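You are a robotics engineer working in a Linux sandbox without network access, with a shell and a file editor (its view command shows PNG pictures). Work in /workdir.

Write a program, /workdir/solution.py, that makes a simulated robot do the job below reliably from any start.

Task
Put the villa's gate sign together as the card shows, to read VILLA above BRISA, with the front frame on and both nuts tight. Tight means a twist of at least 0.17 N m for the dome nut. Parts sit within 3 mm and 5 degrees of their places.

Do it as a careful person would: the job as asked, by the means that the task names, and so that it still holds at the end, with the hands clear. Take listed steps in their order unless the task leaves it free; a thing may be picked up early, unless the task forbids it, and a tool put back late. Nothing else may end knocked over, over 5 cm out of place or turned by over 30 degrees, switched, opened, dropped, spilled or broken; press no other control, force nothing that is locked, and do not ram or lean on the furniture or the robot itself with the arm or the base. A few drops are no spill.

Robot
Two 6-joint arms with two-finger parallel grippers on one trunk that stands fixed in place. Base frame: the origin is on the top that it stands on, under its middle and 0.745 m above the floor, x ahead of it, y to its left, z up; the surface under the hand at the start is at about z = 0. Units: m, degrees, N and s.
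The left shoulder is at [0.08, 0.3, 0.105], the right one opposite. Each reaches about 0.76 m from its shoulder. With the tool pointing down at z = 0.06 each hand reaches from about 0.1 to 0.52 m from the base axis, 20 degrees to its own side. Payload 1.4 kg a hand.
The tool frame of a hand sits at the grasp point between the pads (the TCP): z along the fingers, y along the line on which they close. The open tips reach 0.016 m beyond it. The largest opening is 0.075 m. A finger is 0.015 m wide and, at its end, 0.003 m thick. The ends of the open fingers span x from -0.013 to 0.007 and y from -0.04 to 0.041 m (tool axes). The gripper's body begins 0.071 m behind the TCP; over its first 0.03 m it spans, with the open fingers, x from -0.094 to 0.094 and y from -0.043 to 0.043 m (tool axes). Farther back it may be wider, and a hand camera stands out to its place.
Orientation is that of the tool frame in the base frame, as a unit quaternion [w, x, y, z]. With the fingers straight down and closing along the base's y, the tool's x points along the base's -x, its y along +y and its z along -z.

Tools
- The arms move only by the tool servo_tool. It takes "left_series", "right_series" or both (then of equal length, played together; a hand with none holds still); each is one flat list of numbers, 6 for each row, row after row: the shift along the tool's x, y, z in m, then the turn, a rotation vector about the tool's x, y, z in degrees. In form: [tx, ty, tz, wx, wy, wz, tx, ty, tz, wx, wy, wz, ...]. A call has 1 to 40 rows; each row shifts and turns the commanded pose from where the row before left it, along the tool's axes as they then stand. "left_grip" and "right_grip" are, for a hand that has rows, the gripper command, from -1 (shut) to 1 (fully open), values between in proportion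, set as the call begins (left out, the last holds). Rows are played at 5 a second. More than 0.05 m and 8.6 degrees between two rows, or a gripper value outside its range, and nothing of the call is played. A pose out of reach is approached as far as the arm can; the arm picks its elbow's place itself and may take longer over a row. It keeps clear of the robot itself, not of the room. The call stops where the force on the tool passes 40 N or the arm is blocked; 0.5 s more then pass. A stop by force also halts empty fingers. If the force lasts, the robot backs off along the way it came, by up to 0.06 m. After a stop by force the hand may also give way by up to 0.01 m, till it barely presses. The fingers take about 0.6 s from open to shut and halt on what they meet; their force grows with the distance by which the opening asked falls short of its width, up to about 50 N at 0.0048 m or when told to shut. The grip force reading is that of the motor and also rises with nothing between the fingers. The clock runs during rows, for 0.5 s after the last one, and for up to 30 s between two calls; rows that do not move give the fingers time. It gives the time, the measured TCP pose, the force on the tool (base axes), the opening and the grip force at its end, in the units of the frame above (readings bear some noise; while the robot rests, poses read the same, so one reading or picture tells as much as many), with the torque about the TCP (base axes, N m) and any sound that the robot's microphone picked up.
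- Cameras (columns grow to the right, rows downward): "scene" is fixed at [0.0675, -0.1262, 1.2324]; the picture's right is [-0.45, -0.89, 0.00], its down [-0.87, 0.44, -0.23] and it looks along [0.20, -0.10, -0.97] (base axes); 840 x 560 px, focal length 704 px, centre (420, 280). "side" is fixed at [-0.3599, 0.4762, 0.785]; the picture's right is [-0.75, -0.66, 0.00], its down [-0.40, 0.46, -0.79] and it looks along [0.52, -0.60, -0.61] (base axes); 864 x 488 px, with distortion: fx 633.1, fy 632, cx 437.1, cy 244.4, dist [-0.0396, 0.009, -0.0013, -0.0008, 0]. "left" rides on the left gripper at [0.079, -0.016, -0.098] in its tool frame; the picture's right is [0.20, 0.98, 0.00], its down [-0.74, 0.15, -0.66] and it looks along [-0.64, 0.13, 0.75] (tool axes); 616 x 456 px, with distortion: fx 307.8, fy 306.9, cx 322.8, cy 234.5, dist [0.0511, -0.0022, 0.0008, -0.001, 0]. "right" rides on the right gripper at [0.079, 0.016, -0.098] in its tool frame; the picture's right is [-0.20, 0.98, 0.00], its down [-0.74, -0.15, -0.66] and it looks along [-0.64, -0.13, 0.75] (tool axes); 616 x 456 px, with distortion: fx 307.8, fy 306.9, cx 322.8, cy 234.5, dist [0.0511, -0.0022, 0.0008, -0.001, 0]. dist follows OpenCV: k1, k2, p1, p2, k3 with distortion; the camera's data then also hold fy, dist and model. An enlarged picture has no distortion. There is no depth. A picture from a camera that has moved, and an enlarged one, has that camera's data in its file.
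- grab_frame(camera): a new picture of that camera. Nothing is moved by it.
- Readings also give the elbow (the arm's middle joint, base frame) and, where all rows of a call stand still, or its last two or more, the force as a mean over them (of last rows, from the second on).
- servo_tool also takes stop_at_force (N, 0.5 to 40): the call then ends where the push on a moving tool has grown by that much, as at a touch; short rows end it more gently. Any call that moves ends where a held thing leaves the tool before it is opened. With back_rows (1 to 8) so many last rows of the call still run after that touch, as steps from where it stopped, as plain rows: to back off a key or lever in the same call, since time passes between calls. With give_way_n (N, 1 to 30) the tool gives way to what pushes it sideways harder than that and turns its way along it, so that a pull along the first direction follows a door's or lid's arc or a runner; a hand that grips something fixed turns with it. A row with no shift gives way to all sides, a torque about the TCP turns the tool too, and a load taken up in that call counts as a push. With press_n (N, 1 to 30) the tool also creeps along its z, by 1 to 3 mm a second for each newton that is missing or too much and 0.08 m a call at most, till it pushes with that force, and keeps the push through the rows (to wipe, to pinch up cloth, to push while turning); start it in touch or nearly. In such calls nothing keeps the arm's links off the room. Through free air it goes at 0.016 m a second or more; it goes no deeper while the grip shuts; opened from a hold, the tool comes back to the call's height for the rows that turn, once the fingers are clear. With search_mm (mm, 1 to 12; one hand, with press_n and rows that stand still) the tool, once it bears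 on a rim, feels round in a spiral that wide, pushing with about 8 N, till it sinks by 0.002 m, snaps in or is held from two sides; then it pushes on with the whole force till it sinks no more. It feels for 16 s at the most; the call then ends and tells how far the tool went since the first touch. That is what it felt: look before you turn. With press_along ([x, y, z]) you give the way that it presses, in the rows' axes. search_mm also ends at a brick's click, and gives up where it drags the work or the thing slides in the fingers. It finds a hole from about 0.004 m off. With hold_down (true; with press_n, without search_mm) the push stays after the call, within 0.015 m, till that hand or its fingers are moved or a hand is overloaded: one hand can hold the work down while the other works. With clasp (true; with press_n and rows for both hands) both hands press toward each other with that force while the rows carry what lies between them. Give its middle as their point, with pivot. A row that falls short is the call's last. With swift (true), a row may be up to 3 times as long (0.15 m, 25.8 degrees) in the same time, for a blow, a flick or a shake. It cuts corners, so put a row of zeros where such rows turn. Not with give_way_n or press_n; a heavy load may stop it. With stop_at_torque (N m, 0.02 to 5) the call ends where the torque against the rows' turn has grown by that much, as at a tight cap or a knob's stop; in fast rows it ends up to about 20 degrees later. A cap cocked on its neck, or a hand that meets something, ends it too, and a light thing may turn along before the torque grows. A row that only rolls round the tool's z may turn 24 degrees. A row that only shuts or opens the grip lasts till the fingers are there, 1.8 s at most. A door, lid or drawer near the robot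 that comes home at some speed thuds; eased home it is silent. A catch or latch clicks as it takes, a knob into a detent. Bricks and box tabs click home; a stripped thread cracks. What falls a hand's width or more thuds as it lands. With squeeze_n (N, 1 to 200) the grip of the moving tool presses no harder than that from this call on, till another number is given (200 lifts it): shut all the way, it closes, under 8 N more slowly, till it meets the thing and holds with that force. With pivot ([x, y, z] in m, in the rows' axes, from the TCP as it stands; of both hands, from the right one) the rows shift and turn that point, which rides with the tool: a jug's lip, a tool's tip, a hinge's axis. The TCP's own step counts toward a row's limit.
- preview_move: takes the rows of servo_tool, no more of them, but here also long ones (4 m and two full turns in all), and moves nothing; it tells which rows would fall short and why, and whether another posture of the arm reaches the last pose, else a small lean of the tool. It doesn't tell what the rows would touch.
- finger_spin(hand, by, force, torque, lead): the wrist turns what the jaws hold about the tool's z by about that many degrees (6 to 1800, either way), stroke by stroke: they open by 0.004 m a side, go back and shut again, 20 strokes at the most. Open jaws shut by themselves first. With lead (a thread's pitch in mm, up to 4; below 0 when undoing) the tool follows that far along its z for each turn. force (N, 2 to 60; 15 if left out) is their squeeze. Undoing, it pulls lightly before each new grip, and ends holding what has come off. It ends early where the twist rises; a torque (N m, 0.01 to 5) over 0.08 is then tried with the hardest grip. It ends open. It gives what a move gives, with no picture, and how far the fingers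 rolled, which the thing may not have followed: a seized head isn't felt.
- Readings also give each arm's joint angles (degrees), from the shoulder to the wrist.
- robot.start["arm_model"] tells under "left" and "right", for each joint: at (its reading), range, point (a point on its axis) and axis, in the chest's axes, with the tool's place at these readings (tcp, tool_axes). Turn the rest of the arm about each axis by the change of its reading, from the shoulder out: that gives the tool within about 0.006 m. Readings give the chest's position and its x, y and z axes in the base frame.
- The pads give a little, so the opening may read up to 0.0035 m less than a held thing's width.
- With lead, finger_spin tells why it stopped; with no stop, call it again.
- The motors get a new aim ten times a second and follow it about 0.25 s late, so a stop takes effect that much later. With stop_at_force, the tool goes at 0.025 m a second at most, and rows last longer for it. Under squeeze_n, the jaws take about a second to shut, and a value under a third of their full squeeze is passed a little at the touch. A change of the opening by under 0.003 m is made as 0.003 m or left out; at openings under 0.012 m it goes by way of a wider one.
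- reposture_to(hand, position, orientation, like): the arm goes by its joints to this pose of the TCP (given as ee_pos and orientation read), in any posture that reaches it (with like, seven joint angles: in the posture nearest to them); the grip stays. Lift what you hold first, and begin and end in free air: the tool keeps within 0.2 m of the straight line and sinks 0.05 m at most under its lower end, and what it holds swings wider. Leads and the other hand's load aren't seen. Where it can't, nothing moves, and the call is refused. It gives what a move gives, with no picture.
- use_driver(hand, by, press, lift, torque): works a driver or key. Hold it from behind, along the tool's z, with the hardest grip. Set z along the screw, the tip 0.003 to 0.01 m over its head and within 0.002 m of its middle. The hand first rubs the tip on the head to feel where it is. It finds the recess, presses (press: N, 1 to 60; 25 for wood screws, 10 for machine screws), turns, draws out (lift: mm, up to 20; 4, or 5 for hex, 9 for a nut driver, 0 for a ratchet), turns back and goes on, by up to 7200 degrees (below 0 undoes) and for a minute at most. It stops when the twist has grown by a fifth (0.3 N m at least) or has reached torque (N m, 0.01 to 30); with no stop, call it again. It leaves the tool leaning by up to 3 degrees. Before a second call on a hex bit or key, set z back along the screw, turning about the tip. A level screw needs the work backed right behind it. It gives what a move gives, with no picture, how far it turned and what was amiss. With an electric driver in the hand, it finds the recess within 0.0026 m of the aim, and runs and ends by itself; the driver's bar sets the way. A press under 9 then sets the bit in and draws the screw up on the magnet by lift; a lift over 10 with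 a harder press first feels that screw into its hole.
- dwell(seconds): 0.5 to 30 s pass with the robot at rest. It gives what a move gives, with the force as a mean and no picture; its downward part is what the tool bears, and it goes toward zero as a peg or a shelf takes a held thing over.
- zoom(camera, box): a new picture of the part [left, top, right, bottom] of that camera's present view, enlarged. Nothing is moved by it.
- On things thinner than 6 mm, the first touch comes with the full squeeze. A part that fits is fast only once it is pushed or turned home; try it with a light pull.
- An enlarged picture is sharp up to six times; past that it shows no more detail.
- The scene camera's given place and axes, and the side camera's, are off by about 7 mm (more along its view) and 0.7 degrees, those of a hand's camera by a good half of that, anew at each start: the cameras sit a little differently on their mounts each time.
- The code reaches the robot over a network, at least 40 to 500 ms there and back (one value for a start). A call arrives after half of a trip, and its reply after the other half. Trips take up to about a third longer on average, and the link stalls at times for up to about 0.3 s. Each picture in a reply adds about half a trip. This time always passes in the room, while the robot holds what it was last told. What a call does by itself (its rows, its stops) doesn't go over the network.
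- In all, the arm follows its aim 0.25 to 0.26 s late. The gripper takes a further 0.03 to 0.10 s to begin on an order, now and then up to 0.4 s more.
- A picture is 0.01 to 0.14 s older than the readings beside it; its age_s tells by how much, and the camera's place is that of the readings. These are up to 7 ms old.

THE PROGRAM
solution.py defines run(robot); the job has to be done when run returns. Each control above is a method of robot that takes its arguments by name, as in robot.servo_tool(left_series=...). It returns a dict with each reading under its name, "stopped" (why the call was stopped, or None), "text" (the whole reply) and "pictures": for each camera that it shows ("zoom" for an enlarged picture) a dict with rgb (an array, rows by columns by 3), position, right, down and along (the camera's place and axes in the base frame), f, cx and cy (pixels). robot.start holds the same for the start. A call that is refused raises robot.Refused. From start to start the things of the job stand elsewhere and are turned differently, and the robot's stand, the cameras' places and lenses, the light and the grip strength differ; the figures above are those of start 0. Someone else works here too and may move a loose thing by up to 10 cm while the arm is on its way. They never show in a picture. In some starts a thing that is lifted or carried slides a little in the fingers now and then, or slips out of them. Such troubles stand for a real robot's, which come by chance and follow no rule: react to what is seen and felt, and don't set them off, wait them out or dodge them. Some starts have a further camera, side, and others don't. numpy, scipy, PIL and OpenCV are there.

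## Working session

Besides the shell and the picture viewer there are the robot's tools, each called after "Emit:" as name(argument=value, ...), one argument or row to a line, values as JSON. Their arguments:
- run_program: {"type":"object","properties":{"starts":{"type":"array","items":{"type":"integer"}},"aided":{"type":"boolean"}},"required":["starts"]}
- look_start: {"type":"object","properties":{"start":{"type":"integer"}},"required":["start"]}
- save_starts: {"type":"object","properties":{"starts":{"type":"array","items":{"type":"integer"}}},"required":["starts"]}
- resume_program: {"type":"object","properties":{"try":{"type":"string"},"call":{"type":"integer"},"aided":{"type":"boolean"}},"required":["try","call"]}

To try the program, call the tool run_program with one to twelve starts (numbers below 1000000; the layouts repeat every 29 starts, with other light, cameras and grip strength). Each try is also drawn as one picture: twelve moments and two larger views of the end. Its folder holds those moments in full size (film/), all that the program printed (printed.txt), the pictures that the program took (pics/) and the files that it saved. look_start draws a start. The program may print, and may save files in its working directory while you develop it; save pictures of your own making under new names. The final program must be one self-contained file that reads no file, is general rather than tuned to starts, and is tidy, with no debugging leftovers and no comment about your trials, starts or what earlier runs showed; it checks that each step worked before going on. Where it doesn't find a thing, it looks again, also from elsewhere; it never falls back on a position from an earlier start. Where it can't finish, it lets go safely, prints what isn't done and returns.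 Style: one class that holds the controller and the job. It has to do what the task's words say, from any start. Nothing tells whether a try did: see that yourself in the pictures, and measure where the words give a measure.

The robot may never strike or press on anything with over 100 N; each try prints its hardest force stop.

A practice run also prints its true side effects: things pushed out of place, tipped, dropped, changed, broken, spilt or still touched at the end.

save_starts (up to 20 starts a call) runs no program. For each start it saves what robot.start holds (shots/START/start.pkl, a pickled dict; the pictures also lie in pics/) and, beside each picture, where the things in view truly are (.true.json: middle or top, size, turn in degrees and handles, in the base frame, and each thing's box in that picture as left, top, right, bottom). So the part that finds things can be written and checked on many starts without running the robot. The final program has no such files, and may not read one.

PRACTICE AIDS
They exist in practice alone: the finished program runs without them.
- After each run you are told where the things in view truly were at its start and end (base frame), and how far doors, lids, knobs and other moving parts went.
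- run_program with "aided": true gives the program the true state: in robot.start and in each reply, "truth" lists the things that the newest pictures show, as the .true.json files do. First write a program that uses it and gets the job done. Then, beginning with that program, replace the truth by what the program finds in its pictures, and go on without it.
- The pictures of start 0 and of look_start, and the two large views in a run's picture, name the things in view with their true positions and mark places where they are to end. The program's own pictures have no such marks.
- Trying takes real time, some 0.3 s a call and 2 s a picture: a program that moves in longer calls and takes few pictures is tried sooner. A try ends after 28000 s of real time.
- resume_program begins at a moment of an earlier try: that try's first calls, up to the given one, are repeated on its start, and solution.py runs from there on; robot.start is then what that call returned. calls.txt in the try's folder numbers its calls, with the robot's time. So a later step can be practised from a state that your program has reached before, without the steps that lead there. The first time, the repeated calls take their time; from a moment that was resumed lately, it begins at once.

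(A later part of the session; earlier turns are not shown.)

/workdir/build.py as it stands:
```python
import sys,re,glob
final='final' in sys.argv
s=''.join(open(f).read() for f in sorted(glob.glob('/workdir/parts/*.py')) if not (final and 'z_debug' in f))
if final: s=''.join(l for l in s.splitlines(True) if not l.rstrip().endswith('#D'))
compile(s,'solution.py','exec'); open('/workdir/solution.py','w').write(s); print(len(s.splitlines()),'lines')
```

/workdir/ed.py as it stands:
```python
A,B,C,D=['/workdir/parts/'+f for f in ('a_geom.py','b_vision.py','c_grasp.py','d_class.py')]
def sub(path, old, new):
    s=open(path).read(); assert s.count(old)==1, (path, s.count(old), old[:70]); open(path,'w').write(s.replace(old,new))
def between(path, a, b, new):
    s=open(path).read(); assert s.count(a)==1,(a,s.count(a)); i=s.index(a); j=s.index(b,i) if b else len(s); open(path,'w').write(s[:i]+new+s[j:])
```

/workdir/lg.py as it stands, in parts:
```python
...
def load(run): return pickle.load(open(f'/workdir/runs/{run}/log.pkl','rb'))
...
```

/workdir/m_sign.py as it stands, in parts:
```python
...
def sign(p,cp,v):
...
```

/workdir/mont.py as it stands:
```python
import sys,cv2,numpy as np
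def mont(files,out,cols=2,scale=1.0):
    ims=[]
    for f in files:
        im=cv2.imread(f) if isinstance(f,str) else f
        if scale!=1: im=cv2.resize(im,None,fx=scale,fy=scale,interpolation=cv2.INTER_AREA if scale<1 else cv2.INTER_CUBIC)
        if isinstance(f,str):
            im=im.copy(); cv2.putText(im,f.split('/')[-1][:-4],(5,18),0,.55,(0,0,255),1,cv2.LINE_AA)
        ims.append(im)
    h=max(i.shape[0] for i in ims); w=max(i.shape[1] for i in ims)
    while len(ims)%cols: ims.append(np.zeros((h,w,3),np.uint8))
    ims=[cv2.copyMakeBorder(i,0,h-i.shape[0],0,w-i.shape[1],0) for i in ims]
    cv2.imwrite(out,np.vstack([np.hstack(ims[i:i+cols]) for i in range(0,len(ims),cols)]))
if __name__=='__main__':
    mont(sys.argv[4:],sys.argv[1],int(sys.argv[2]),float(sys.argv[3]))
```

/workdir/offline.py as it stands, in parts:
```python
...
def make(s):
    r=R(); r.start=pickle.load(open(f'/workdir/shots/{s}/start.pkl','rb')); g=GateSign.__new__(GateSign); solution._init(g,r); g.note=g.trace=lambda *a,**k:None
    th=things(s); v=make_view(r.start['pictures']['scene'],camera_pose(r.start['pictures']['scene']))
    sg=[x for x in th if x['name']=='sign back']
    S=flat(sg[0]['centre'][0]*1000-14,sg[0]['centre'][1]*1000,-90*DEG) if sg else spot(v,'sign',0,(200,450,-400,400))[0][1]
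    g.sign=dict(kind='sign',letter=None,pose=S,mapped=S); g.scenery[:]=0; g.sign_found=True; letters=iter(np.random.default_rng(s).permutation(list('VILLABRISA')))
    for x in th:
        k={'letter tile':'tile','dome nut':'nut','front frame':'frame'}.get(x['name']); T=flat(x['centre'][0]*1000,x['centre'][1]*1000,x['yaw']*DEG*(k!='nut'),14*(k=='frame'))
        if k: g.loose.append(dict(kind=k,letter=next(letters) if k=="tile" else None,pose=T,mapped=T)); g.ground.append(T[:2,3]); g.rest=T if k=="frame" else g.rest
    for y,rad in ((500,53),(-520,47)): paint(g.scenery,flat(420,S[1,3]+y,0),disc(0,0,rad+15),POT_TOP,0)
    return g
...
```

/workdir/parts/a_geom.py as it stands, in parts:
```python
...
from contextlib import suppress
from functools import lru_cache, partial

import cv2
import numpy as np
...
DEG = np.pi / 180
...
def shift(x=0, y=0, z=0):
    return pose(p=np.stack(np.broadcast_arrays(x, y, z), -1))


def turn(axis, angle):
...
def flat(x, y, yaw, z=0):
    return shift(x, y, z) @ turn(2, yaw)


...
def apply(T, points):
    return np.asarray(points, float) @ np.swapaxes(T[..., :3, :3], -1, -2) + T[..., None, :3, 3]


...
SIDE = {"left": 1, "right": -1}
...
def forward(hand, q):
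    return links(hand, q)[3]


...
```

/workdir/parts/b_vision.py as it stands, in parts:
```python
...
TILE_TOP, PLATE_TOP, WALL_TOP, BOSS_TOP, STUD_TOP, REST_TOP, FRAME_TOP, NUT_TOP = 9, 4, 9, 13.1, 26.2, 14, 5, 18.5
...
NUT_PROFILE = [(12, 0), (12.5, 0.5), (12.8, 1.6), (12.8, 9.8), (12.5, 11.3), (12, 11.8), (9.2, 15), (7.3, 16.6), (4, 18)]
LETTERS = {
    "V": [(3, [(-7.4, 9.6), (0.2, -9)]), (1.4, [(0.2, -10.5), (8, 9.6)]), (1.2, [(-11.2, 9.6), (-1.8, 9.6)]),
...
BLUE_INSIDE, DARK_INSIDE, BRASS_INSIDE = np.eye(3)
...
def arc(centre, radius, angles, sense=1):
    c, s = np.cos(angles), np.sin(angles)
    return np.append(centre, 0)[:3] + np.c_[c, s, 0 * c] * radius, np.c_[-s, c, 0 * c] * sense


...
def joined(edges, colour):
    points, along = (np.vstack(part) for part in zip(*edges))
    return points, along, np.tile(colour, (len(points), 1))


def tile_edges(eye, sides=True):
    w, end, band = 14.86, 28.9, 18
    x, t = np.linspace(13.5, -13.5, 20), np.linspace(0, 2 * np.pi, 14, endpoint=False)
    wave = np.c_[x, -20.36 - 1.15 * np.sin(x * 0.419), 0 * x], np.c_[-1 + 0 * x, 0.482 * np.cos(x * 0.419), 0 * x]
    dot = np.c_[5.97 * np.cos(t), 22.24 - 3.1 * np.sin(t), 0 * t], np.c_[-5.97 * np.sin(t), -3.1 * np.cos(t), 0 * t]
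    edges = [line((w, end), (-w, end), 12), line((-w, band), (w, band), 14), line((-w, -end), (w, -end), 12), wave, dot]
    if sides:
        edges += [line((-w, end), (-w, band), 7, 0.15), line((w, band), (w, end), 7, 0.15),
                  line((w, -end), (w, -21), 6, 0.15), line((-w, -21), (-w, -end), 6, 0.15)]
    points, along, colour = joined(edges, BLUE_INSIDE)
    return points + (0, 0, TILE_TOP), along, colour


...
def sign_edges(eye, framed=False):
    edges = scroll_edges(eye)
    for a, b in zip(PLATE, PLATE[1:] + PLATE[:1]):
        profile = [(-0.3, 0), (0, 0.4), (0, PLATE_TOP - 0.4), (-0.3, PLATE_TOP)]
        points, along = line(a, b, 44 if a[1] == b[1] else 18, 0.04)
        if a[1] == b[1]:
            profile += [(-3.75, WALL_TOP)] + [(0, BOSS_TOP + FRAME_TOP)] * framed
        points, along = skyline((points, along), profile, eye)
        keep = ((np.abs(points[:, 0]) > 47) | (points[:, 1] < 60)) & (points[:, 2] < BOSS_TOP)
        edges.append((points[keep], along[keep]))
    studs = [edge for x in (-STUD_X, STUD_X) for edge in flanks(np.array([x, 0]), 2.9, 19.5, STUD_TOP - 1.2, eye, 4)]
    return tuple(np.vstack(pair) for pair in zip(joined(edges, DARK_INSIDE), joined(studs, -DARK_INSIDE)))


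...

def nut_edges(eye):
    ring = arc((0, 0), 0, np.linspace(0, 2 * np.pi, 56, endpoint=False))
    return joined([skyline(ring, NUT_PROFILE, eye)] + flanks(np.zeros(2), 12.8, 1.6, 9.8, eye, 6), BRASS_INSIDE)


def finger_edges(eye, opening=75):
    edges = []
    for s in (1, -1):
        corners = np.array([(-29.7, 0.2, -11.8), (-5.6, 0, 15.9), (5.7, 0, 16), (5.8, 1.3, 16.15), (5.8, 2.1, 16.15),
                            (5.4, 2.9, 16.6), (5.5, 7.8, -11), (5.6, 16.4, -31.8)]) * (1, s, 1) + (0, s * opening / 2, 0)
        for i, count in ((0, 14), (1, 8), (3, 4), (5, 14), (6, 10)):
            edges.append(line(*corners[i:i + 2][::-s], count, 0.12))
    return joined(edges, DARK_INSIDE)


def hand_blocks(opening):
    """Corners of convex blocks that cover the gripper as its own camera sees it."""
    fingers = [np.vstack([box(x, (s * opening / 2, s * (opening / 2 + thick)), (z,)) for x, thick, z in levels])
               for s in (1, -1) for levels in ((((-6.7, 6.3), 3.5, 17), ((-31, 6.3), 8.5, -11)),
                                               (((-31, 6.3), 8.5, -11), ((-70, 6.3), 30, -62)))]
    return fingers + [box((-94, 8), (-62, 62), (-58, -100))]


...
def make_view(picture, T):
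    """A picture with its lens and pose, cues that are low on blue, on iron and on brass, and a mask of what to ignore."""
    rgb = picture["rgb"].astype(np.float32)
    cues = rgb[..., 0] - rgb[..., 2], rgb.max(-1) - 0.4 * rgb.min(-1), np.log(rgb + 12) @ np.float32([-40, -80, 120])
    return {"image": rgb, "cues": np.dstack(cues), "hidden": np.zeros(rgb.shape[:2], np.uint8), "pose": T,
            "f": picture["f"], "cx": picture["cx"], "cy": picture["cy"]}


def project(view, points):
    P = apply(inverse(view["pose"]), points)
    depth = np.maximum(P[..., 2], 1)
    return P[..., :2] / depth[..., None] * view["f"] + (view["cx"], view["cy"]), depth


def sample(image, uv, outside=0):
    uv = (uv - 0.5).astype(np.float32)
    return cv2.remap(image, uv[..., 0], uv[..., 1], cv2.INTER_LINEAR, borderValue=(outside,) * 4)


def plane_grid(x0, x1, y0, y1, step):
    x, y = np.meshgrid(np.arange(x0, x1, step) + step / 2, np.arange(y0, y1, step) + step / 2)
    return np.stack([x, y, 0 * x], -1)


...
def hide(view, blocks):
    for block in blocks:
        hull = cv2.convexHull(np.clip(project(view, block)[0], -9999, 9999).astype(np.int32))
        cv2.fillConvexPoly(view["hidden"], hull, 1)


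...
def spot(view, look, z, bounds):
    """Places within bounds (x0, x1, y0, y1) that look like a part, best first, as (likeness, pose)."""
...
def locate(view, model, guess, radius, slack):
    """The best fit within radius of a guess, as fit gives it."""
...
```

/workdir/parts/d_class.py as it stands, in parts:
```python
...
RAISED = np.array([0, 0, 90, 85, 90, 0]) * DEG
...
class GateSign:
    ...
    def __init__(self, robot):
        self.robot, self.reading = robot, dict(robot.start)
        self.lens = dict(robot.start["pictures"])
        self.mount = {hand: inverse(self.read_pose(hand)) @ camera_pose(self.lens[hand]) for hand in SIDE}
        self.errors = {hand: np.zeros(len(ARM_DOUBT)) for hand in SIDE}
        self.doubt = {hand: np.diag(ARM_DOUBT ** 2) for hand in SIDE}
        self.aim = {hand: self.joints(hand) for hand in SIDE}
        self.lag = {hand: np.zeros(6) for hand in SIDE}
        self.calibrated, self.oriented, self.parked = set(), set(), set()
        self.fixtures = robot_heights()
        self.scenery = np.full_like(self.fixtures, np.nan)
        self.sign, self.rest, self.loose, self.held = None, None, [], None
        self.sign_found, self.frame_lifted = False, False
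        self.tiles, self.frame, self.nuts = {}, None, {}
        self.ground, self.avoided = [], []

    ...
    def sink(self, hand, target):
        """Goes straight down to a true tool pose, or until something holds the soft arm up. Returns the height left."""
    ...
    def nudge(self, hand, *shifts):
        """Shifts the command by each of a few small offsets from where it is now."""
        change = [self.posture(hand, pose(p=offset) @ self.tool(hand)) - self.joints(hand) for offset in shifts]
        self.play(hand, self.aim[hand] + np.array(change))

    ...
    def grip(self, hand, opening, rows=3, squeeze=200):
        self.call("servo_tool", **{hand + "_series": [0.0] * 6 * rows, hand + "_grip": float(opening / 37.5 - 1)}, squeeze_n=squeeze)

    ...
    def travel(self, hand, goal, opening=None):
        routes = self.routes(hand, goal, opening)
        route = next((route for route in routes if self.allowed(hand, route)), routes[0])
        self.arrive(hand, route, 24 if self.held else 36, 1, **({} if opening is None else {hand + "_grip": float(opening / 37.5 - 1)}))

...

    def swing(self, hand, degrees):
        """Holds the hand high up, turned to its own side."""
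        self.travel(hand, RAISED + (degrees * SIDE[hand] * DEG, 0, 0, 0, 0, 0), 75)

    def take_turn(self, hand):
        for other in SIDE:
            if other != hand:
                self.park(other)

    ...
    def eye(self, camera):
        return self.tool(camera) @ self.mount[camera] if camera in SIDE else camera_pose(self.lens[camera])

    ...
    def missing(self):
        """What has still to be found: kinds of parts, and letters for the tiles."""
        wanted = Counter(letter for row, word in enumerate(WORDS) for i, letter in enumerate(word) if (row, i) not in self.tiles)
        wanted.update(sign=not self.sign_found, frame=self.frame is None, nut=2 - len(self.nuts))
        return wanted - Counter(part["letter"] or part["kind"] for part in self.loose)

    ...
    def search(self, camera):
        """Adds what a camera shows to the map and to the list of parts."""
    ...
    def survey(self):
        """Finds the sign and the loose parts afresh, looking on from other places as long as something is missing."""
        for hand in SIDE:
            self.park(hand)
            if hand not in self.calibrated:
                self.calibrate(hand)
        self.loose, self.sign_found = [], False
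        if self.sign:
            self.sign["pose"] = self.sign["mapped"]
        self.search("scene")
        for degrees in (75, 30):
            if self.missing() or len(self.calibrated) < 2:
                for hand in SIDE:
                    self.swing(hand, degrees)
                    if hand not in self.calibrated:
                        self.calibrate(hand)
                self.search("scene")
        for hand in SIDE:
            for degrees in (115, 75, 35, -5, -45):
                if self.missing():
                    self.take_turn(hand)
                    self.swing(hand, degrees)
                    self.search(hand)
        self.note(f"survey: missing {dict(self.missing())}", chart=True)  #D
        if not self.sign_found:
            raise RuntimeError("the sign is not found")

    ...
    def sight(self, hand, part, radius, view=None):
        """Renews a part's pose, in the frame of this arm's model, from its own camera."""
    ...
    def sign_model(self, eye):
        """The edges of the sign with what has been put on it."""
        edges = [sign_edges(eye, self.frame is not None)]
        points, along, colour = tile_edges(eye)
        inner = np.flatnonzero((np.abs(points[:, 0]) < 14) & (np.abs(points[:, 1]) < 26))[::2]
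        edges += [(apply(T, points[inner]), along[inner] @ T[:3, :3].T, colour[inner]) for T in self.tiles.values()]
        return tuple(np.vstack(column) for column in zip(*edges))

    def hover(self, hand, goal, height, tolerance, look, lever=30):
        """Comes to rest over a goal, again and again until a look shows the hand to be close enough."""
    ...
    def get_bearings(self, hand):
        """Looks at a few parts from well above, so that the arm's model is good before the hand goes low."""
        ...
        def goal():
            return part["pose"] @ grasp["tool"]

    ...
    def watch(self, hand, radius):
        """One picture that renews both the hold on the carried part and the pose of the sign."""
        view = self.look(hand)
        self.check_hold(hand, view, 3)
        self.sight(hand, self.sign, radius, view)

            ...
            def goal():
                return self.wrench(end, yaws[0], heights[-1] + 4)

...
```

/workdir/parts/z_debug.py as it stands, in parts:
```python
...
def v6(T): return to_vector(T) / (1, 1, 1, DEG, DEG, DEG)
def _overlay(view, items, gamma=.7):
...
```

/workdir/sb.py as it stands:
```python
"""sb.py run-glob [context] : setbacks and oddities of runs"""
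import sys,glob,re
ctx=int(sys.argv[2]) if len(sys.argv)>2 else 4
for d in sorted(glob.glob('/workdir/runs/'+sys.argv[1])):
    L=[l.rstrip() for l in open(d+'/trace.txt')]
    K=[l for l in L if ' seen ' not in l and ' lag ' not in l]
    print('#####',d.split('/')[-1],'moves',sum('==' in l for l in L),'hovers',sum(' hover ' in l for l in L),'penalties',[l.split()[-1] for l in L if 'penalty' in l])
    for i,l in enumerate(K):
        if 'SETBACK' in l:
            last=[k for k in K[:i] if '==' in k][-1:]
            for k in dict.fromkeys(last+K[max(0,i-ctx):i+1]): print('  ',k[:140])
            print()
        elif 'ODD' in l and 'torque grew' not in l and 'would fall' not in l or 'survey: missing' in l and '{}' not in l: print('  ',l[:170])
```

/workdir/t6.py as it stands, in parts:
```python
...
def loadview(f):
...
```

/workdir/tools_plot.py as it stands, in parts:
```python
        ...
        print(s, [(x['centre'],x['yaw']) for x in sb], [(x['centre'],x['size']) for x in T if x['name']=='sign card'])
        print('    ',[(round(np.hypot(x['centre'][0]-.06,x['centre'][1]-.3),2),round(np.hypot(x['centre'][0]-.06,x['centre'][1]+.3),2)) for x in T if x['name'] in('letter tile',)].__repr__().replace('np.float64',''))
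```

```bash
cd /workdir && cat > /tmp/e.py <<'EOF'
from ed import *
between(D, '''        self.hover(hand, goal, 15, 1.2, lambda: self.sight(hand, part, 5))
''', '''        self.grip(hand, 0, 4)
''', '''        for attempt in range(4):
            self.hover(hand, goal, 15, 1.2, lambda: self.sight(hand, part, 5))
            if abs(self.sink(hand, goal())) < 1.6 + 0.3 * attempt:
                break
        else:
            raise RuntimeError(f"the fingers do not get down to the {part['kind']}")
''')
between(D, '''        if left != right:
''', '''        self.watch(hand, 4)  #D
''', '''        push = 0 if left == right else low - entry - 6 if left else high - entry + 6
        self.nudge(hand, *[self.sign["pose"][:3, :3] @ (push * aside / 3, 0, -down)
                           for aside, down in ((1, 0), (2, 0), (3, 1), (3, 2.5), (2, 2.5))])
''')
EOF
PYTHONPATH=. python3 /tmp/e.py; python3 sb.py '030*' 2 | cut -c1-220 | head -90; cat t6.py | head -30
```

```text
##### 030_start14 moves 19 hovers 43 penalties ['10']
   95 127s [47] survey: missing {'I': 1}
   169 257s == tile S at [435.  84.   0.  40.] left cost 2.5 grasp 58 0.4 to (1, 3)
   182 276s routes left [-68.  20.  94.  63.  92.  24.] worst 0
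   185 283s [102] hold tile changed [-0.35 -0.05  0.42 -0.11  0.54 -0.15] 0.97 72
   185 283s SETBACK the tile has slid in the fingers

   271 412s [136] survey: missing {'I': 1}
   271 412s == tile S at [403. 115.   0. -30.] left cost 2.2 grasp 58 0.0 to (1, 3)
   274 423s routes left [-27.  40.  65.  79.  89.   4.] worst 0
   277 432s [138] sight tile moved [-37.04  10.27  41.73  -0.5    0.19  -1.64] 0.05 5
   277 432s SETBACK the tile is not where it was

   356 546s [172] survey: missing {'I': 1}
   398 618s ODD {} stopped in row 10 (left hand): the held thing left the tool; the commanded pose is now the measured one
   386 600s == tile I at [275. 370.   0. -95.] left cost 10.7 grasp 30 0.5 to [255. 175. -30.]
   397 615s gripped 28.8 force 52.0
   398 618s ODD {} stopped in row 10 (left hand): the held thing left the tool; the commanded pose is now the measured one
   398 618s SETBACK the left arm was stopped: stopped in row 10 (left hand): the held thing left the tool; the commanded pose is now the measur

   481 744s [230] survey: missing {'I': 1}
   576 903s ODD {'right hand out of reach, approached as far as the arm can': "row 1 (row 1: the arm would meet the robot's body; short by 0.007 m and 0.0 degrees)"} None
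   567 890s == tile B at [   9.   99.    0. -158.] right cost 15.3 grasp 58 1.8 to [ 225. -185.  150.]
   575 902s [291] sight tile moved [-0.13 -0.37 -0.18  0.05  0.05  0.09] 0.98 96
   576 903s ODD {'right hand out of reach, approached as far as the arm can': "row 1 (row 1: the arm would meet the robot's body; short by 0.00
   576 903s SETBACK the right arm was stopped: right hand out of reach, approached as far as the arm can

   577 904s ODD {'right hand out of reach, approached as far as the arm can': "row 1 (row 1: the arm would meet the robot's body; short by 0.005 m and 0.0 degrees)"} None
   645 1016s [313] survey: missing {'I': 1}
   779 1235s == tile L at [ 346. -126.    0.  120.] right cost 1.2 grasp 58 0.0 to (0, 2)
   807 1280s tile (0, 4) off [ 0.04 -0.12 -0.19 -0.32 -0.02 -0.02] 0.97 58
   807 1280s tile (0, 3) off [ 0.35  0.42 -0.27 -0.16  0.   -0.  ] 0.97 70
   807 1280s SETBACK not found: I

   864 1383s [435] survey: missing {'I': 1}
   779 1235s == tile L at [ 346. -126.    0.  120.] right cost 1.2 grasp 58 0.0 to (0, 2)
   859 1377s routes right [45.  0. 90. 85. 90.  0.] worst 0
   864 1383s [435] survey: missing {'I': 1}
   864 1383s SETBACK not found: I

   919 1486s [445] survey: missing {'I': 1}
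   779 1235s == tile L at [ 346. -126.    0.  120.] right cost 1.2 grasp 58 0.0 to (0, 2)
   915 1480s routes right [45.  0. 90. 85. 90.  0.] worst 0
   919 1486s [445] survey: missing {'I': 1}
   919 1486s SETBACK not found: I

   975 1589s [456] survey: missing {'I': 1}
   779 1235s == tile L at [ 346. -126.    0.  120.] right cost 1.2 grasp 58 0.0 to (0, 2)
   970 1583s routes right [45.  0. 90. 85. 90.  0.] worst 0
   975 1589s [456] survey: missing {'I': 1}
   975 1589s SETBACK not found: I

   1032 1694s [468] survey: missing {'I': 1}
   779 1235s == tile L at [ 346. -126.    0.  120.] right cost 1.2 grasp 58 0.0 to (0, 2)
   1027 1688s routes right [45.  0. 90. 85. 90.  0.] worst 0
   1032 1694s [468] survey: missing {'I': 1}
   1032 1694s SETBACK not found: I

   1089 1798s [480] survey: missing {'I': 1}
   779 1235s == tile L at [ 346. -126.    0.  120.] right cost 1.2 grasp 58 0.0 to (0, 2)
   1084 1791s routes right [45.  0. 90. 85. 90.  0.] worst 0
   1089 1798s [480] survey: missing {'I': 1}
   1089 1798s SETBACK not found: I

   1146 1902s [492] survey: missing {'I': 1}
   779 1235s == tile L at [ 346. -126.    0.  120.] right cost 1.2 grasp 58 0.0 to (0, 2)
   1141 1896s routes right [45.  0. 90. 85. 90.  0.] worst 0
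   1146 1902s [492] survey: missing {'I': 1}
   1146 1902s SETBACK not found: I

##### 030_start20 moves 30 hovers 80 penalties ['inf', 'inf', '10', 'inf', 'inf', 'inf']
   469 648s ODD {} stopped in row 10 (left hand): the held thing left the tool; the commanded pose is now the measured one
   455 630s == nut None at [453. 400.   0.   0.] left cost 0.1 grasp 25.5 0.0 to -1
   468 645s gripped 22.7 force 49.6
   469 648s ODD {} stopped in row 10 (left hand): the held thing left the tool; the commanded pose is now the measured one
   469 648s SETBACK the left arm was stopped: stopped in row 10 (left hand): the held thing left the tool; the commanded pose is now the measur

   489 680s == nut None at [469. 343.   0.   0.] left cost 0.1 grasp 25.5 0.0 to -1
   492 685s routes left [ 1. 28. 84. 65. 90. 90.] worst 0
   495 693s [337] sight nut moved [-0.46 -0.2  -0.85  0.   -0.   -0.  ] 0.29 20
   495 693s SETBACK the nut is not where it was

   502 702s == nut None at [469. 343.   0.   0.] left cost 0.1 grasp 25.5 0.0 to -1
   503 702s routes left [ 14.  28.  84.  66.  90. -92.] worst 0
   506 712s [344] sight nut moved [-1.21  4.22  5.1   0.   -0.   -0.  ] 0.41 28
   506 712s SETBACK the nut is not where it was

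   560 793s [353] survey: missing {'nut': 1}
   560 793s == nut None at [498. 253.   0.  -0.] left cost 0.2 grasp 25.5 0.0 to -1
   703 1102s [408] sight sign moved [-0.   -0.22 -0.02  0.02 -0.   -0.1 ] 0.75 97
import json,glob,numpy as np,cv2
import solution as S
from solution import *
np.set_printoptions(precision=2,suppress=True,linewidth=200)
def loadview(f):
    j=json.load(open(f)); j['rgb']=cv2.imread(f[:-5]+'.png')[...,::-1]; return make_view(j,camera_pose(j))
if __name__=='__main__':
  sign0=flat(320,-250,-90*DEG)
  V=[]
  for f in sorted(glob.glob('runs/008_start0/pics/*_zoom.json')):
    j=json.load(open(f))
    if 'position' not in j or j['position'][2]>.5 or j['f']>330: continue
    v=loadview(f); tool=None
    if np.hypot(*(v['pose'][:2,3]-sign0[:2,3]))>200: continue
    T,sh,n=locate(v,sign_edges,sign0,25,(25,25,25,5,5,5))
    if n>70: V.append((f,v,T,n))
  print(len(V))
  V=V[::2]
  for t,w in ((2.5,7),(3,7.4),(3.5,7.8),(4,8.2),(4.5,8.7),(5,9)):
    S.PLATE_TOP=t; S.WALL_TOP=w; E=[]; Z=[]
    for f,v,T,n in V:
        T,sh,n=fit([v],sign_edges,T,(5,5,5,3,3,3),[1,.6,.6])
        pts,nn,tg,good=find_edges(v,T,sign_edges,.6); uv,d=project(v,apply(T,pts)); e=((tg-uv)*nn).sum(1)*d/v['f']; E+=list(np.abs(e[good]))
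        for slot in ((1,0),(1,4)):
            U,sh,n=locate(v,tile_edges,T@GateSign.slot_pose(slot),3,(3,3,3,.5,.5,2))
            if sh>.8 and n>70: Z.append((inverse(T)@U)[:3,3]-GateSign.slot_pose(slot)[:3,3])
    print(t,np.median(E),np.mean(np.minimum(E,.4)),len(Z),np.mean(Z,0),np.std(Z,0))
```

```bash
cd /workdir && cat t10.py; python3 - <<'EOF'
import json,glob,numpy as np
P=[]
for s in range(29):
    seen={}
    for f in glob.glob(f'shots/{s}/**/*.true.json',recursive=True):
        d=json.load(open(f))
        if s==0 and not P: print(str(d)[:400])
        for t in (d if isinstance(d,list) else d.get('things',[])):
            m=t.get('middle') or t.get('top'); seen[(t['name'],round(m[0],3),round(m[1],3))]=1
    P+=[(s,)+k for k in seen]
for n in sorted({p[1] for p in P}):
    a=np.array([p[2:] for p in P if p[1]==n]); print(n,len(a),a.min(0),a.max(0))
EOF
```

```text
from offline import *
import cv2
from mont import mont
g=make(14); ims=[]
grid=plane_grid(-100,700,-750,750,4)
for post in ([0,0,90,85,90,90],[0,0,90,85,90,-90],[0,-10,95,85,90,-100]):
  cov=np.zeros(grid.shape[:2])
  for hand in ('left',):
    for d in (130,90,50,10,-30,-60):
        q=np.array(post,float)*DEG*(1,1,1,1,1,SIDE[hand]); q[0]=d*DEG*SIDE[hand]
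        T=forward(hand,q); L=g.lens[hand]; v=make_view(L,T@g.mount[hand]); hide(v,[apply(T,b) for b in hand_blocks(75)])
        uv,dep=project(v,grid); ok=(sample(v['hidden'],uv,1)==0)&(dep<520)&(dep>10)
        ok=cv2.erode(ok.astype(np.uint8),np.ones((15,15)))
        cov+=ok
  print(T[:3,3],v['pose'][:3,3])
  im=cv2.applyColorMap(np.uint8(np.minimum(cov,4)*60),cv2.COLORMAP_JET)
  for p in ((60,300),(60,-300),(0,0),(550,300),(550,0)): cv2.circle(im,((p[0]+100)//4,(p[1]+750)//4),6,(255,255,255),-1)
  ims.append(np.ascontiguousarray(np.swapaxes(im,0,1)[::-1,::-1]))
mont(ims,'view/a.png',2,1.5)
{'time_s': 0.0, 'things': [{'name': 'letter tile', 'centre': [0.096, -0.519, 0.005], 'size': [0.03, 0.058, 0.009], 'yaw': -89.0, 'tilt': 0, 'foot_top_z': [0.0, 0.009], 'box': [578, 225, 607, 244]}, {'name': 'letter tile', 'centre': [0.446, 0.086, 0.005], 'size': [0.03, 0.058, 0.009], 'yaw': -62.0, 'tilt': 0, 'foot_top_z': [0.0, 0.009], 'box': [228, 297, 265, 317]}, {'name': 'letter tile', 'centre'Traceback (most recent call last):
  File "<stdin>", line 9, in <module>
TypeError: 'NoneType' object is not subscriptable
```

```bash
cd /workdir && cat > t11.py <<'EOF'
from offline import *
import cv2, json, glob
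from mont import mont
P=[]
for s in range(29):
    seen={}
    for f in glob.glob(f'shots/{s}/**/*.true.json',recursive=True):
        for t in json.load(open(f))['things']:
            m=t.get('centre') or t.get('top'); seen[(t['name'],round(m[0],3),round(m[1],3))]=1
    P+=[(s,)+k for k in seen]
for n in sorted({p[1] for p in P}):
    a=np.array([p[2:] for p in P if p[1]==n]); print(n,len(a),a.min(0),a.max(0))
g=make(14); ims=[]
grid=plane_grid(-100,700,-750,750,4)
def cover(posts):
  cov=np.zeros(grid.shape[:2])
  for hand in SIDE:
    for post in posts:
        q=np.array(post,float)*DEG*(SIDE[hand],1,1,1,1,SIDE[hand])
        T=forward(hand,q); L=g.lens[hand]; v=make_view(L,T@g.mount[hand]); hide(v,[apply(T,b) for b in hand_blocks(75)])
        uv,dep=project(v,grid); ok=(sample(v['hidden'],uv,1)==0)&(dep<560)&(dep>10)
        cov+=cv2.erode(ok.astype(np.uint8),np.ones((15,15)))
  im=cv2.applyColorMap(np.uint8(np.minimum(cov,4)*60),cv2.COLORMAP_JET)
  for p in P:
      if p[1] in ('letter tile','dome nut'): cv2.circle(im,(int(p[2]*1000+100)//4,int(p[3]*1000+750)//4),1,(0,0,0),-1)
  for p in ((60,300),(60,-300),(0,0)): cv2.circle(im,((p[0]+100)//4,(p[1]+750)//4),10,(255,255,255),-1)
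  return np.ascontiguousarray(np.swapaxes(im,0,1)[::-1,::-1])
A=[[d,0,90,85,90,90] for d in (120,80,40,0,-40)]
B=[[d,-10,95,85,90,-100] for d in (-50,-10,30,70,110)]
C=[[d,0,90,85,90,0] for d in (115,75,35,-5,-45)]
E=[[d,0,75,85,90,90] for d in (120,80,40,0,-40)]
mont([cover(A+B),cover(C+B),cover(E+B),cover(B)],'view/a.png',2,1.5)
EOF
python3 t11.py | head -30
```

```text
clay flower pot 37 [ 0.3  -0.52] [0.43 0.55]
dome nut 58 [ 0.3  -0.14] [0.56 0.42]
frame rest 27 [ 0.38 -0.56] [ 0.57 -0.06]
front frame 29 [ 0.38 -0.56] [ 0.57 -0.06]
letter tile 290 [ 0.01 -0.66] [0.57 0.6 ]
sign back 21 [ 0.33 -0.25] [0.33 0.25]
sign card 2 [ 0.61 -0.19] [0.68 0.31]
```

View /workdir/view/a.png

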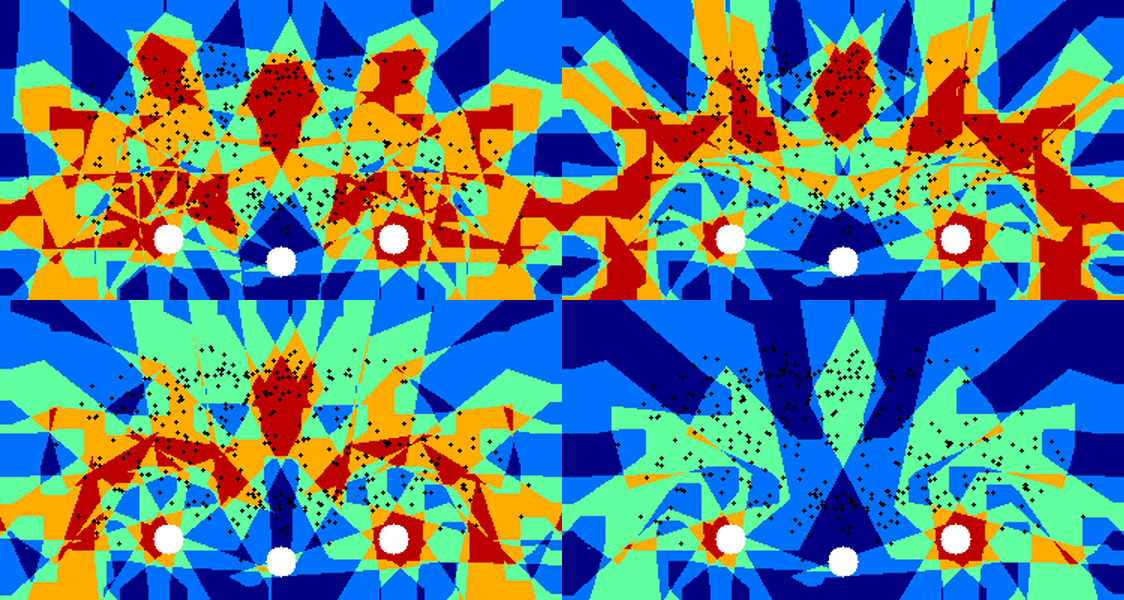

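```bash
cd /workdir && cat > /tmp/e.py <<'EOF'
from ed import *
sub(D, '''    def swing(self, hand, degrees):
        """Holds the hand high up, turned to its own side."""
        self.travel(hand, RAISED + (degrees * SIDE[hand] * DEG, 0, 0, 0, 0, 0), 75)
''', '''    def swing(self, hand, degrees, roll=0):
        """Holds the hand high up, turned to its own side."""
        self.travel(hand, RAISED + np.array([degrees, 0, 0, 0, 0, roll]) * SIDE[hand] * DEG, 75)
''')
between(D, '''        for hand in SIDE:
            for degrees in (115, 75, 35, -5, -45):
''', '''        self.note(f"survey: missing''', '''        self.surveys += 1
        for hand, (degrees, roll) in product(SIDE, LOOKOUTS):
            if self.missing():
                self.take_turn(hand)
                if self.sign_found and hand not in self.oriented:
                    self.get_bearings(hand)
                self.swing(hand, degrees + 12 * (self.surveys % 3), roll)
                self.search(hand)
''')
sub(D, '''UNITS = ''', '''LOOKOUTS = [(swing, -100) for swing in (100, 55, 10, -35, -70)] + [(swing, 90) for swing in (-65, -25, 15, 55, 95)]
UNITS = ''')
sub(D, "self.ground, self.avoided = [], []", "self.ground, self.avoided, self.surveys = [], [], 0")
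sub(A, "from functools import lru_cache, partial\n", "from functools import lru_cache, partial\nfrom itertools import product\n")
EOF
PYTHONPATH=. python3 /tmp/e.py; python3 build.py; grep -n "seen nut\|sight nut\|hold nut" runs/030_start20/trace.txt | cut -c1-150 | head -40; ls runs/030_start20/pics | sed -n '1,3p'; grep -n "^ *4[789][0-9]\|^ *50[0-9]" runs/030_start20/calls.txt | cut -c1-100 | head -40
```

```text
1599 lines
19:20 15s [15] seen nut None [453.45 399.69  -0.15  -0.    -0.     0.  ] share 0.81 55 letter 1.00 1.00
20:21 15s [16] seen nut None [498.5  253.29  -0.1   -0.     0.    -0.  ] share 0.91 62 letter 1.00 1.00
592:459 635s [323] sight nut moved [ 1.75  2.16  0.03 -0.   -0.    0.  ] 0.63 43
594:461 637s [324] sight nut moved [-0.53  0.52  0.42 -0.   -0.    0.  ] 0.63 43
597:463 640s [325] sight nut moved [ 0.07  0.43  0.27 -0.   -0.    0.  ] 0.76 52
600:465 642s [326] sight nut moved [-0.3  -0.05  0.17 -0.    0.   -0.  ] 0.57 39
609:477 664s [330] sight nut moved [  0.68 -22.52   7.33  -0.     0.    -0.  ] 0.11 5
613:482 669s [332] seen nut None [468.36 343.48   0.83   0.    -0.     0.  ] share 0.40 27 letter 1.00 1.00
614:483 669s [333] seen nut None [498.49 253.3   -0.08  -0.     0.    -0.  ] share 0.88 60 letter 1.00 1.00
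619:489 680s [334] seen nut None [468.31 343.52   0.83   0.    -0.     0.  ] share 0.41 28 letter 1.00 1.00
627:495 693s [337] sight nut moved [-0.46 -0.2  -0.85  0.   -0.   -0.  ] 0.29 20
632:501 702s [340] seen nut None [468.29 343.53   0.83   0.    -0.     0.  ] share 0.41 28 letter 1.00 1.00
633:502 702s [341] seen nut None [498.47 253.3   -0.07  -0.     0.    -0.  ] share 0.87 59 letter 1.00 1.00
639:506 712s [344] sight nut moved [-1.21  4.22  5.1   0.   -0.   -0.  ] 0.41 28
644:511 720s [347] seen nut None [468.28 343.48   0.83  -0.     0.    -0.  ] share 0.40 27 letter 1.00 1.00
645:512 720s [348] seen nut None [498.5  253.31  -0.08  -0.     0.    -0.  ] share 0.85 58 letter 1.00 1.00
650:518 731s [349] seen nut None [468.2  343.52   0.82   0.    -0.     0.  ] share 0.34 23 letter 1.00 1.00
663:535 758s [350] seen nut None [471.6  346.77   2.2    0.    -0.     0.  ] share 0.32 22 letter 1.00 1.00
666:539 762s [351] seen nut None [470.27 345.57   2.69   0.    -0.     0.  ] share 0.31 21 letter 1.00 1.00
679:557 789s [352] seen nut None [ 384.21 -550.07   -1.19   -0.     -0.      0.  ] share 0.13 9 letter 1.00 1.00
689:567 812s [355] sight nut moved [ 2.13  0.44  0.09 -0.   -0.    0.  ] 0.60 41
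691:569 814s [356] sight nut moved [-0.44  1.12  0.48 -0.    0.   -0.  ] 0.68 46
694:571 816s [357] sight nut moved [ 0.03 -0.04  0.42 -0.    0.   -0.  ] 0.74 50
697:573 818s [358] sight nut moved [-0.08  0.07  0.15 -0.    0.    0.  ] 0.82 56
700:575 820s [359] sight nut moved [ 0.12  0.13 -0.   -0.    0.   -0.  ] 0.75 51
703:577 823s [360] sight nut moved [-0.06  0.67 -0.42 -0.   -0.   -0.  ] 0.69 47
706:582 828s [363] hold nut changed [-0.33 -1.02  0.53  0.   -0.    0.  ] 0.84 31
709:586 838s [364] hold nut changed [ 0.4  -0.44 -0.31  0.   -0.    0.  ] 0.65 24
712:588 841s [366] hold nut changed [-0.01  0.33 -0.01  0.   -0.    0.  ] 0.62 23
716:590 843s [368] hold nut changed [-0.02 -0.13 -0.03  0.   -0.   -0.  ] 0.64 23
720:592 845s [370] hold nut changed [-0.12 -0.25 -0.03  0.   -0.    0.  ] 0.63 24
724:594 847s [372] hold nut changed [ 0.01  0.05 -0.03  0.   -0.   -0.  ] 0.66 25
728:596 849s [374] hold nut changed [-0.35 -0.09 -0.02  0.    0.    0.  ] 0.68 25
732:598 852s [376] hold nut changed [ 0.19 -0.   -0.02  0.   -0.   -0.  ] 0.65 24
823:711 1114s [411] seen nut None [468.34 343.49   0.82   0.    -0.    -0.  ] share 0.41 28 letter 1.00 1.00
829:715 1124s [414] sight nut moved [ 0.41  0.21  0.03 -0.    0.    0.  ] 0.26 18
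834:720 1133s [417] seen nut None [468.32 343.57   0.84  -0.     0.     0.  ] share 0.41 28 letter 1.00 1.00
840:724 1142s [420] sight nut moved [-0.9   4.26  4.27  0.   -0.   -0.  ] 0.41 28
845:729 1149s [423] seen nut None [468.26 343.51   0.83  -0.    -0.     0.  ] share 0.37 25 letter 1.00 1.00
850:735 1160s [424] seen nut None [468.23 343.55   0.82   0.    -0.     0.  ] share 0.43 29 letter 1.00 1.00
000_left.json
000_left.png
000_right.json
470:470 649.0 s servo_tool
471:471 649.2 s preview_move
472:472 655.0 s servo_tool
473:473 656.8 s servo_tool
474:474 659.8 s servo_tool
475:475 661.2 s servo_tool
476:476 663.8 s servo_tool
477:477 663.9 s zoom
478:478 664.1 s preview_move
479:479 669.1 s servo_tool
480:480 669.2 s zoom
481:481 669.9 s zoom
482:482 670.3 s zoom
483:483 670.6 s zoom
484:484 670.9 s preview_move
485:485 675.3 s servo_tool
486:486 675.4 s preview_move
487:487 679.8 s servo_tool
488:488 679.9 s zoom
489:489 680.2 s zoom
490:490 681.1 s preview_move
491:491 685.3 s servo_tool
492:492 685.5 s preview_move
493:493 685.6 s preview_move
494:494 692.6 s servo_tool
495:495 692.7 s zoom
496:496 693.0 s preview_move
497:497 697.8 s servo_tool
498:498 702.5 s servo_tool
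499:499 702.6 s zoom
500:500 703.3 s zoom
501:501 703.7 s zoom
502:502 704.0 s zoom
503:503 704.9 s preview_move
504:504 705.1 s preview_move
505:505 712.3 s servo_tool
506:506 712.3 s zoom
507:507 712.6 s preview_move
508:508 719.8 s servo_tool
509:509 719.9 s zoom
```

```bash
cd /workdir && python3 mont.py view/a.png 3 0.75 runs/030_start20/n0332.jpg runs/030_start20/n0333.jpg runs/030_start20/n0337.jpg runs/030_start20/n0344.jpg runs/030_start20/n0326.jpg runs/030_start20/n0351.jpg; ls runs/030_start20/pics | grep zoom | sed -n '660,700p' | tr '\n' ' '
```

```text
(no output)
```

View /workdir/view/a.png

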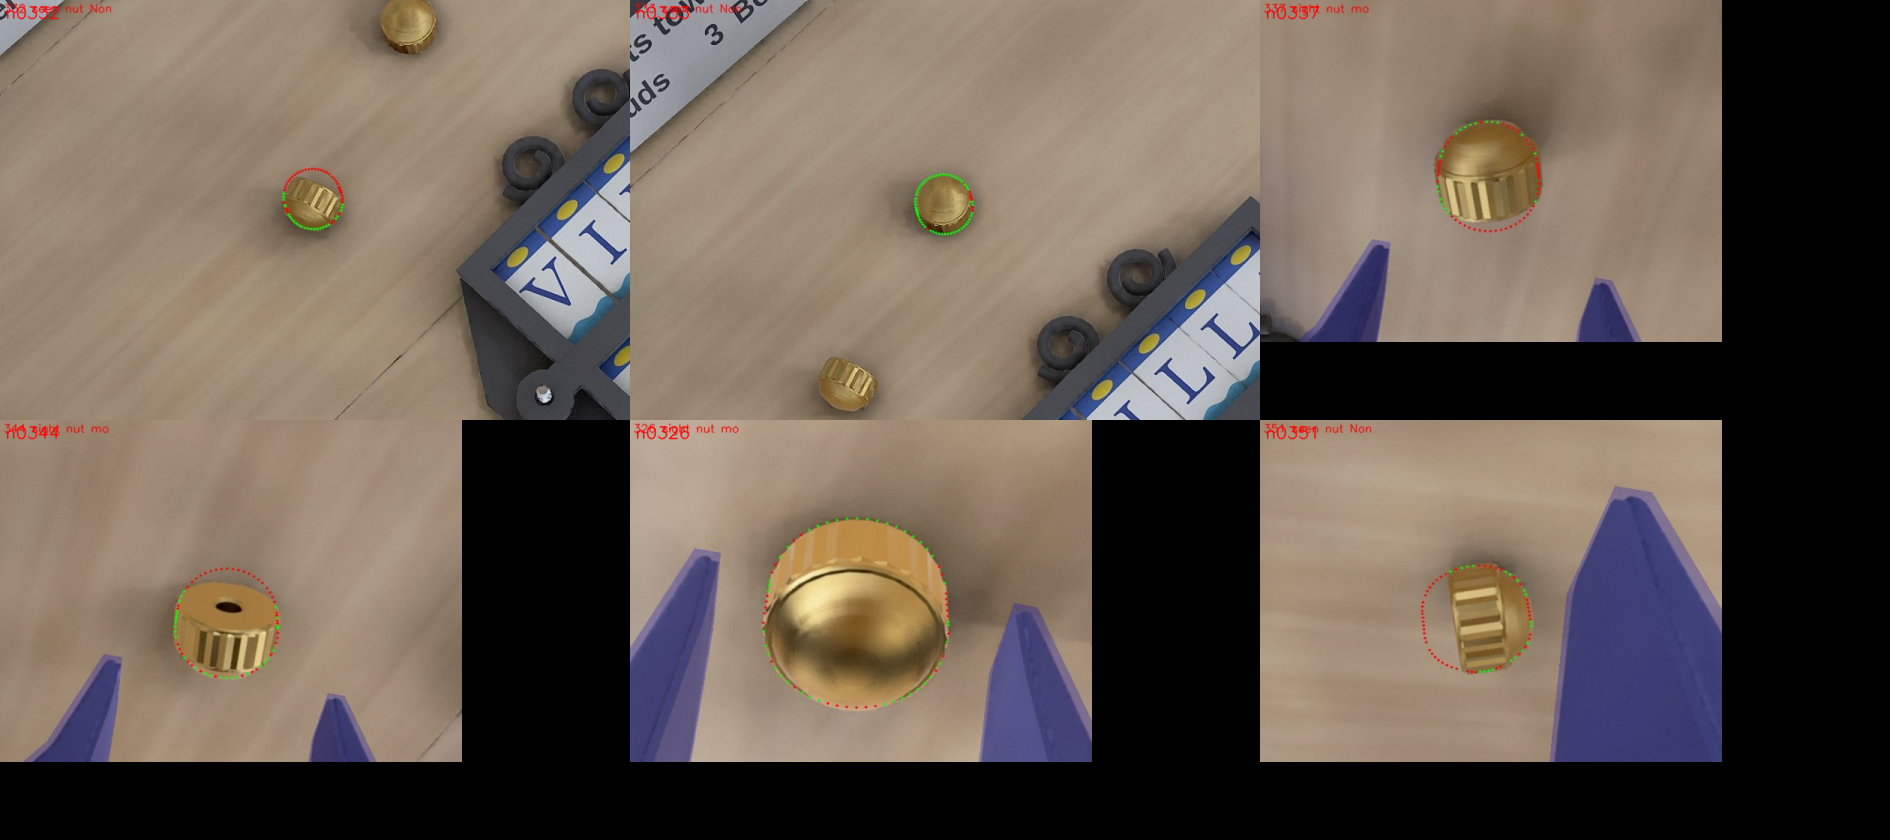

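```bash
cd /workdir && cat > /tmp/e.py <<'EOF'
from ed import *
between(B, "def nut_edges(eye):", "def finger_edges", '''def nut_edges(eye, rest=np.eye(4)):
    """The outline of a nut in one of its resting poses, and the rim of its hole where that faces the eye."""
    angles = np.linspace(0, 2 * np.pi, 48, endpoint=False)
    body = apply(rest, np.vstack([arc((0, 0, z), radius, angles)[0] for radius, z in NUT_PROFILE]))
    rays = (body - eye) @ Rotation.align_vectors([eye], [(0, 0, 1)])[0].as_matrix()
    ring = cv2.convexHull(np.float32(rays[:, :2] / -rays[:, 2:] * np.linalg.norm(eye)), returnPoints=False)[:, 0]
    ring = np.r_[ring, ring[0]]
    length = np.r_[0, np.cumsum(np.linalg.norm(np.diff(rays[ring, :2], axis=0), axis=1))]
    before, points, after = (np.stack([np.interp(np.linspace(0, 1, 68, endpoint=False) + lead, length / length[-1], column, period=1)
                                       for column in body[ring].T], 1) for lead in (-0.004, 0, 0.004))
    edges = [joined([(points, after - before)], BRASS_INSIDE)]
    if rest[:3, 2] @ (eye - rest[:3, 3]) < -0.4 * np.linalg.norm(eye):
        points, along = arc((0, 0), 3.1, angles[::2], -1)
        edges.append(joined([(apply(rest, points), along @ rest[:3, :3].T)], DARK_INSIDE))
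    return merged(edges)


''')
sub(B, '''def tile_edges(eye, sides=True):''', '''def merged(models):
    return tuple(np.vstack(column) for column in zip(*models))


def tile_edges(eye, sides=True):''')
sub(B, "return tuple(np.vstack(pair) for pair in zip(joined(edges, DARK_INSIDE), joined(studs, -DARK_INSIDE)))", "return merged([joined(edges, DARK_INSIDE), joined(studs, -DARK_INSIDE)])")
sub(D, "return tuple(np.vstack(column) for column in zip(*edges))", "return merged(edges)")
sub(B, '''LETTERS = {''', '''TOPPLED = {"lying nut": shift(-6, 0, 12.8) @ turn(1, np.pi / 2), "upturned nut": shift(z=NUT_TOP) @ turn(1, np.pi)}
LETTERS = {''')
EOF
PYTHONPATH=. python3 /tmp/e.py; python3 build.py; ls runs/030_start20/pics | wc -l;  ls runs/030_start20/pics | tail -4; grep -c zoom runs/030_start20/calls.txt; grep -n "zoom" runs/030_start20/calls.txt | awk -F: '{print NR, $2}' | awk '$2>=459 && $2<=540' | tr '\n' ';'
```

```text
1616 lines
636
917_zoom.json
917_zoom.png
921_zoom.json
921_zoom.png
314
175 459 635.2 s zoom;176 461 637.4 s zoom;177 463 639.6 s zoom;178 465 641.8 s zoom;179 468 644.8 s zoom;180 477 663.9 s zoom;181 480 669.2 s zoom;182 481 669.9 s zoom;183 482 670.3 s zoom;184 483 670.6 s zoom;185 488 679.9 s zoom;186 489 680.2 s zoom;187 495 692.7 s zoom;188 499 702.6 s zoom;189 500 703.3 s zoom;190 501 703.7 s zoom;191 502 704.0 s zoom;192 506 712.3 s zoom;193 509 719.9 s zoom;194 510 720.6 s zoom;195 511 721.0 s zoom;196 512 721.3 s zoom;197 517 730.7 s zoom;198 518 731.0 s zoom;199 523 738.9 s zoom;200 528 749.9 s zoom;201 531 753.7 s zoom;202 534 757.5 s zoom;203 535 757.8 s zoom;204 538 761.8 s zoom;205 539 762.0 s zoom;
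```

```bash
cd /workdir && cat > t12.py <<'EOF'
from t6 import *
from mont import mont
import time
ims=[]
for n,g in ((482,(468,343)),(483,(498.5,253)),(495,(469,343)),(506,(469,343)),(465,(453,400)),(539,(469,343)),(461,(453,400)),(463,(453,400))):
    v=loadview(f'runs/030_start20/pics/{n}_zoom.json')
    if n not in (482,483):
        c=spot(v,'nut',0,np.repeat(g,2)+(-50,50,-50,50)); g=c[0][1][:2,3]
    res=[]; t=time.time()
    for kind,rest in [('nut',np.eye(4))]+list(TOPPLED.items()):
        m=partial(nut_edges,rest=rest)
        for yaw in (range(0,360,45) if kind=='lying nut' else [0]):
            T,sh,c=locate(v,m,flat(*g,yaw*DEG),6,(6,6,.5 if n<484 and n>480 else 10,.01,.01,30 if kind=='lying nut' else .01)); res.append((round(sh,2),c,kind,yaw,m,T))
    res.sort(key=lambda r:-r[0]); print(n,f'{time.time()-t:.1f}s',[r[:4] for r in res[:4]],[r[:3] for r in res if r[2]!='lying nut'],S.v6(res[0][5]))
    im=S._overlay(v,[res[0][4:]]); uv=project(v,apply(res[0][5],[(0,0,10)]))[0][0]; r=int(20*v['f']/project(v,apply(res[0][5],[(0,0,10)]))[1][0])
    ims.append(cv2.resize(cv2.getRectSubPix(im,(2*r,2*r),tuple(map(float,uv))),(400,400),interpolation=cv2.INTER_CUBIC))
mont(ims,'view/a.png',4,1)
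EOF
python3 t12.py 2>&1 | sed 's/np.float64//g;s/np.int64//g' | head -30
```

```text
482 0.2s [((0.0), (0), 'nut', 0), ((0.0), (0), 'lying nut', 0), ((0.0), (0), 'lying nut', 45), ((0.0), (0), 'lying nut', 90)] [((0.0), (0), 'nut'), ((0.0), (0), 'upturned nut')] [468. 343.   0.   0.   0.   0.]
Traceback (most recent call last):
  File "/workdir/t12.py", line 6, in <module>
    v=loadview(f'runs/030_start20/pics/{n}_zoom.json')
  File "/workdir/t6.py", line 6, in loadview
    j=json.load(open(f)); j['rgb']=cv2.imread(f[:-5]+'.png')[...,::-1]; return make_view(j,camera_pose(j))
                ~~~~^^^
FileNotFoundError: [Errno 2] No such file or directory: 'runs/030_start20/pics/483_zoom.json'
```

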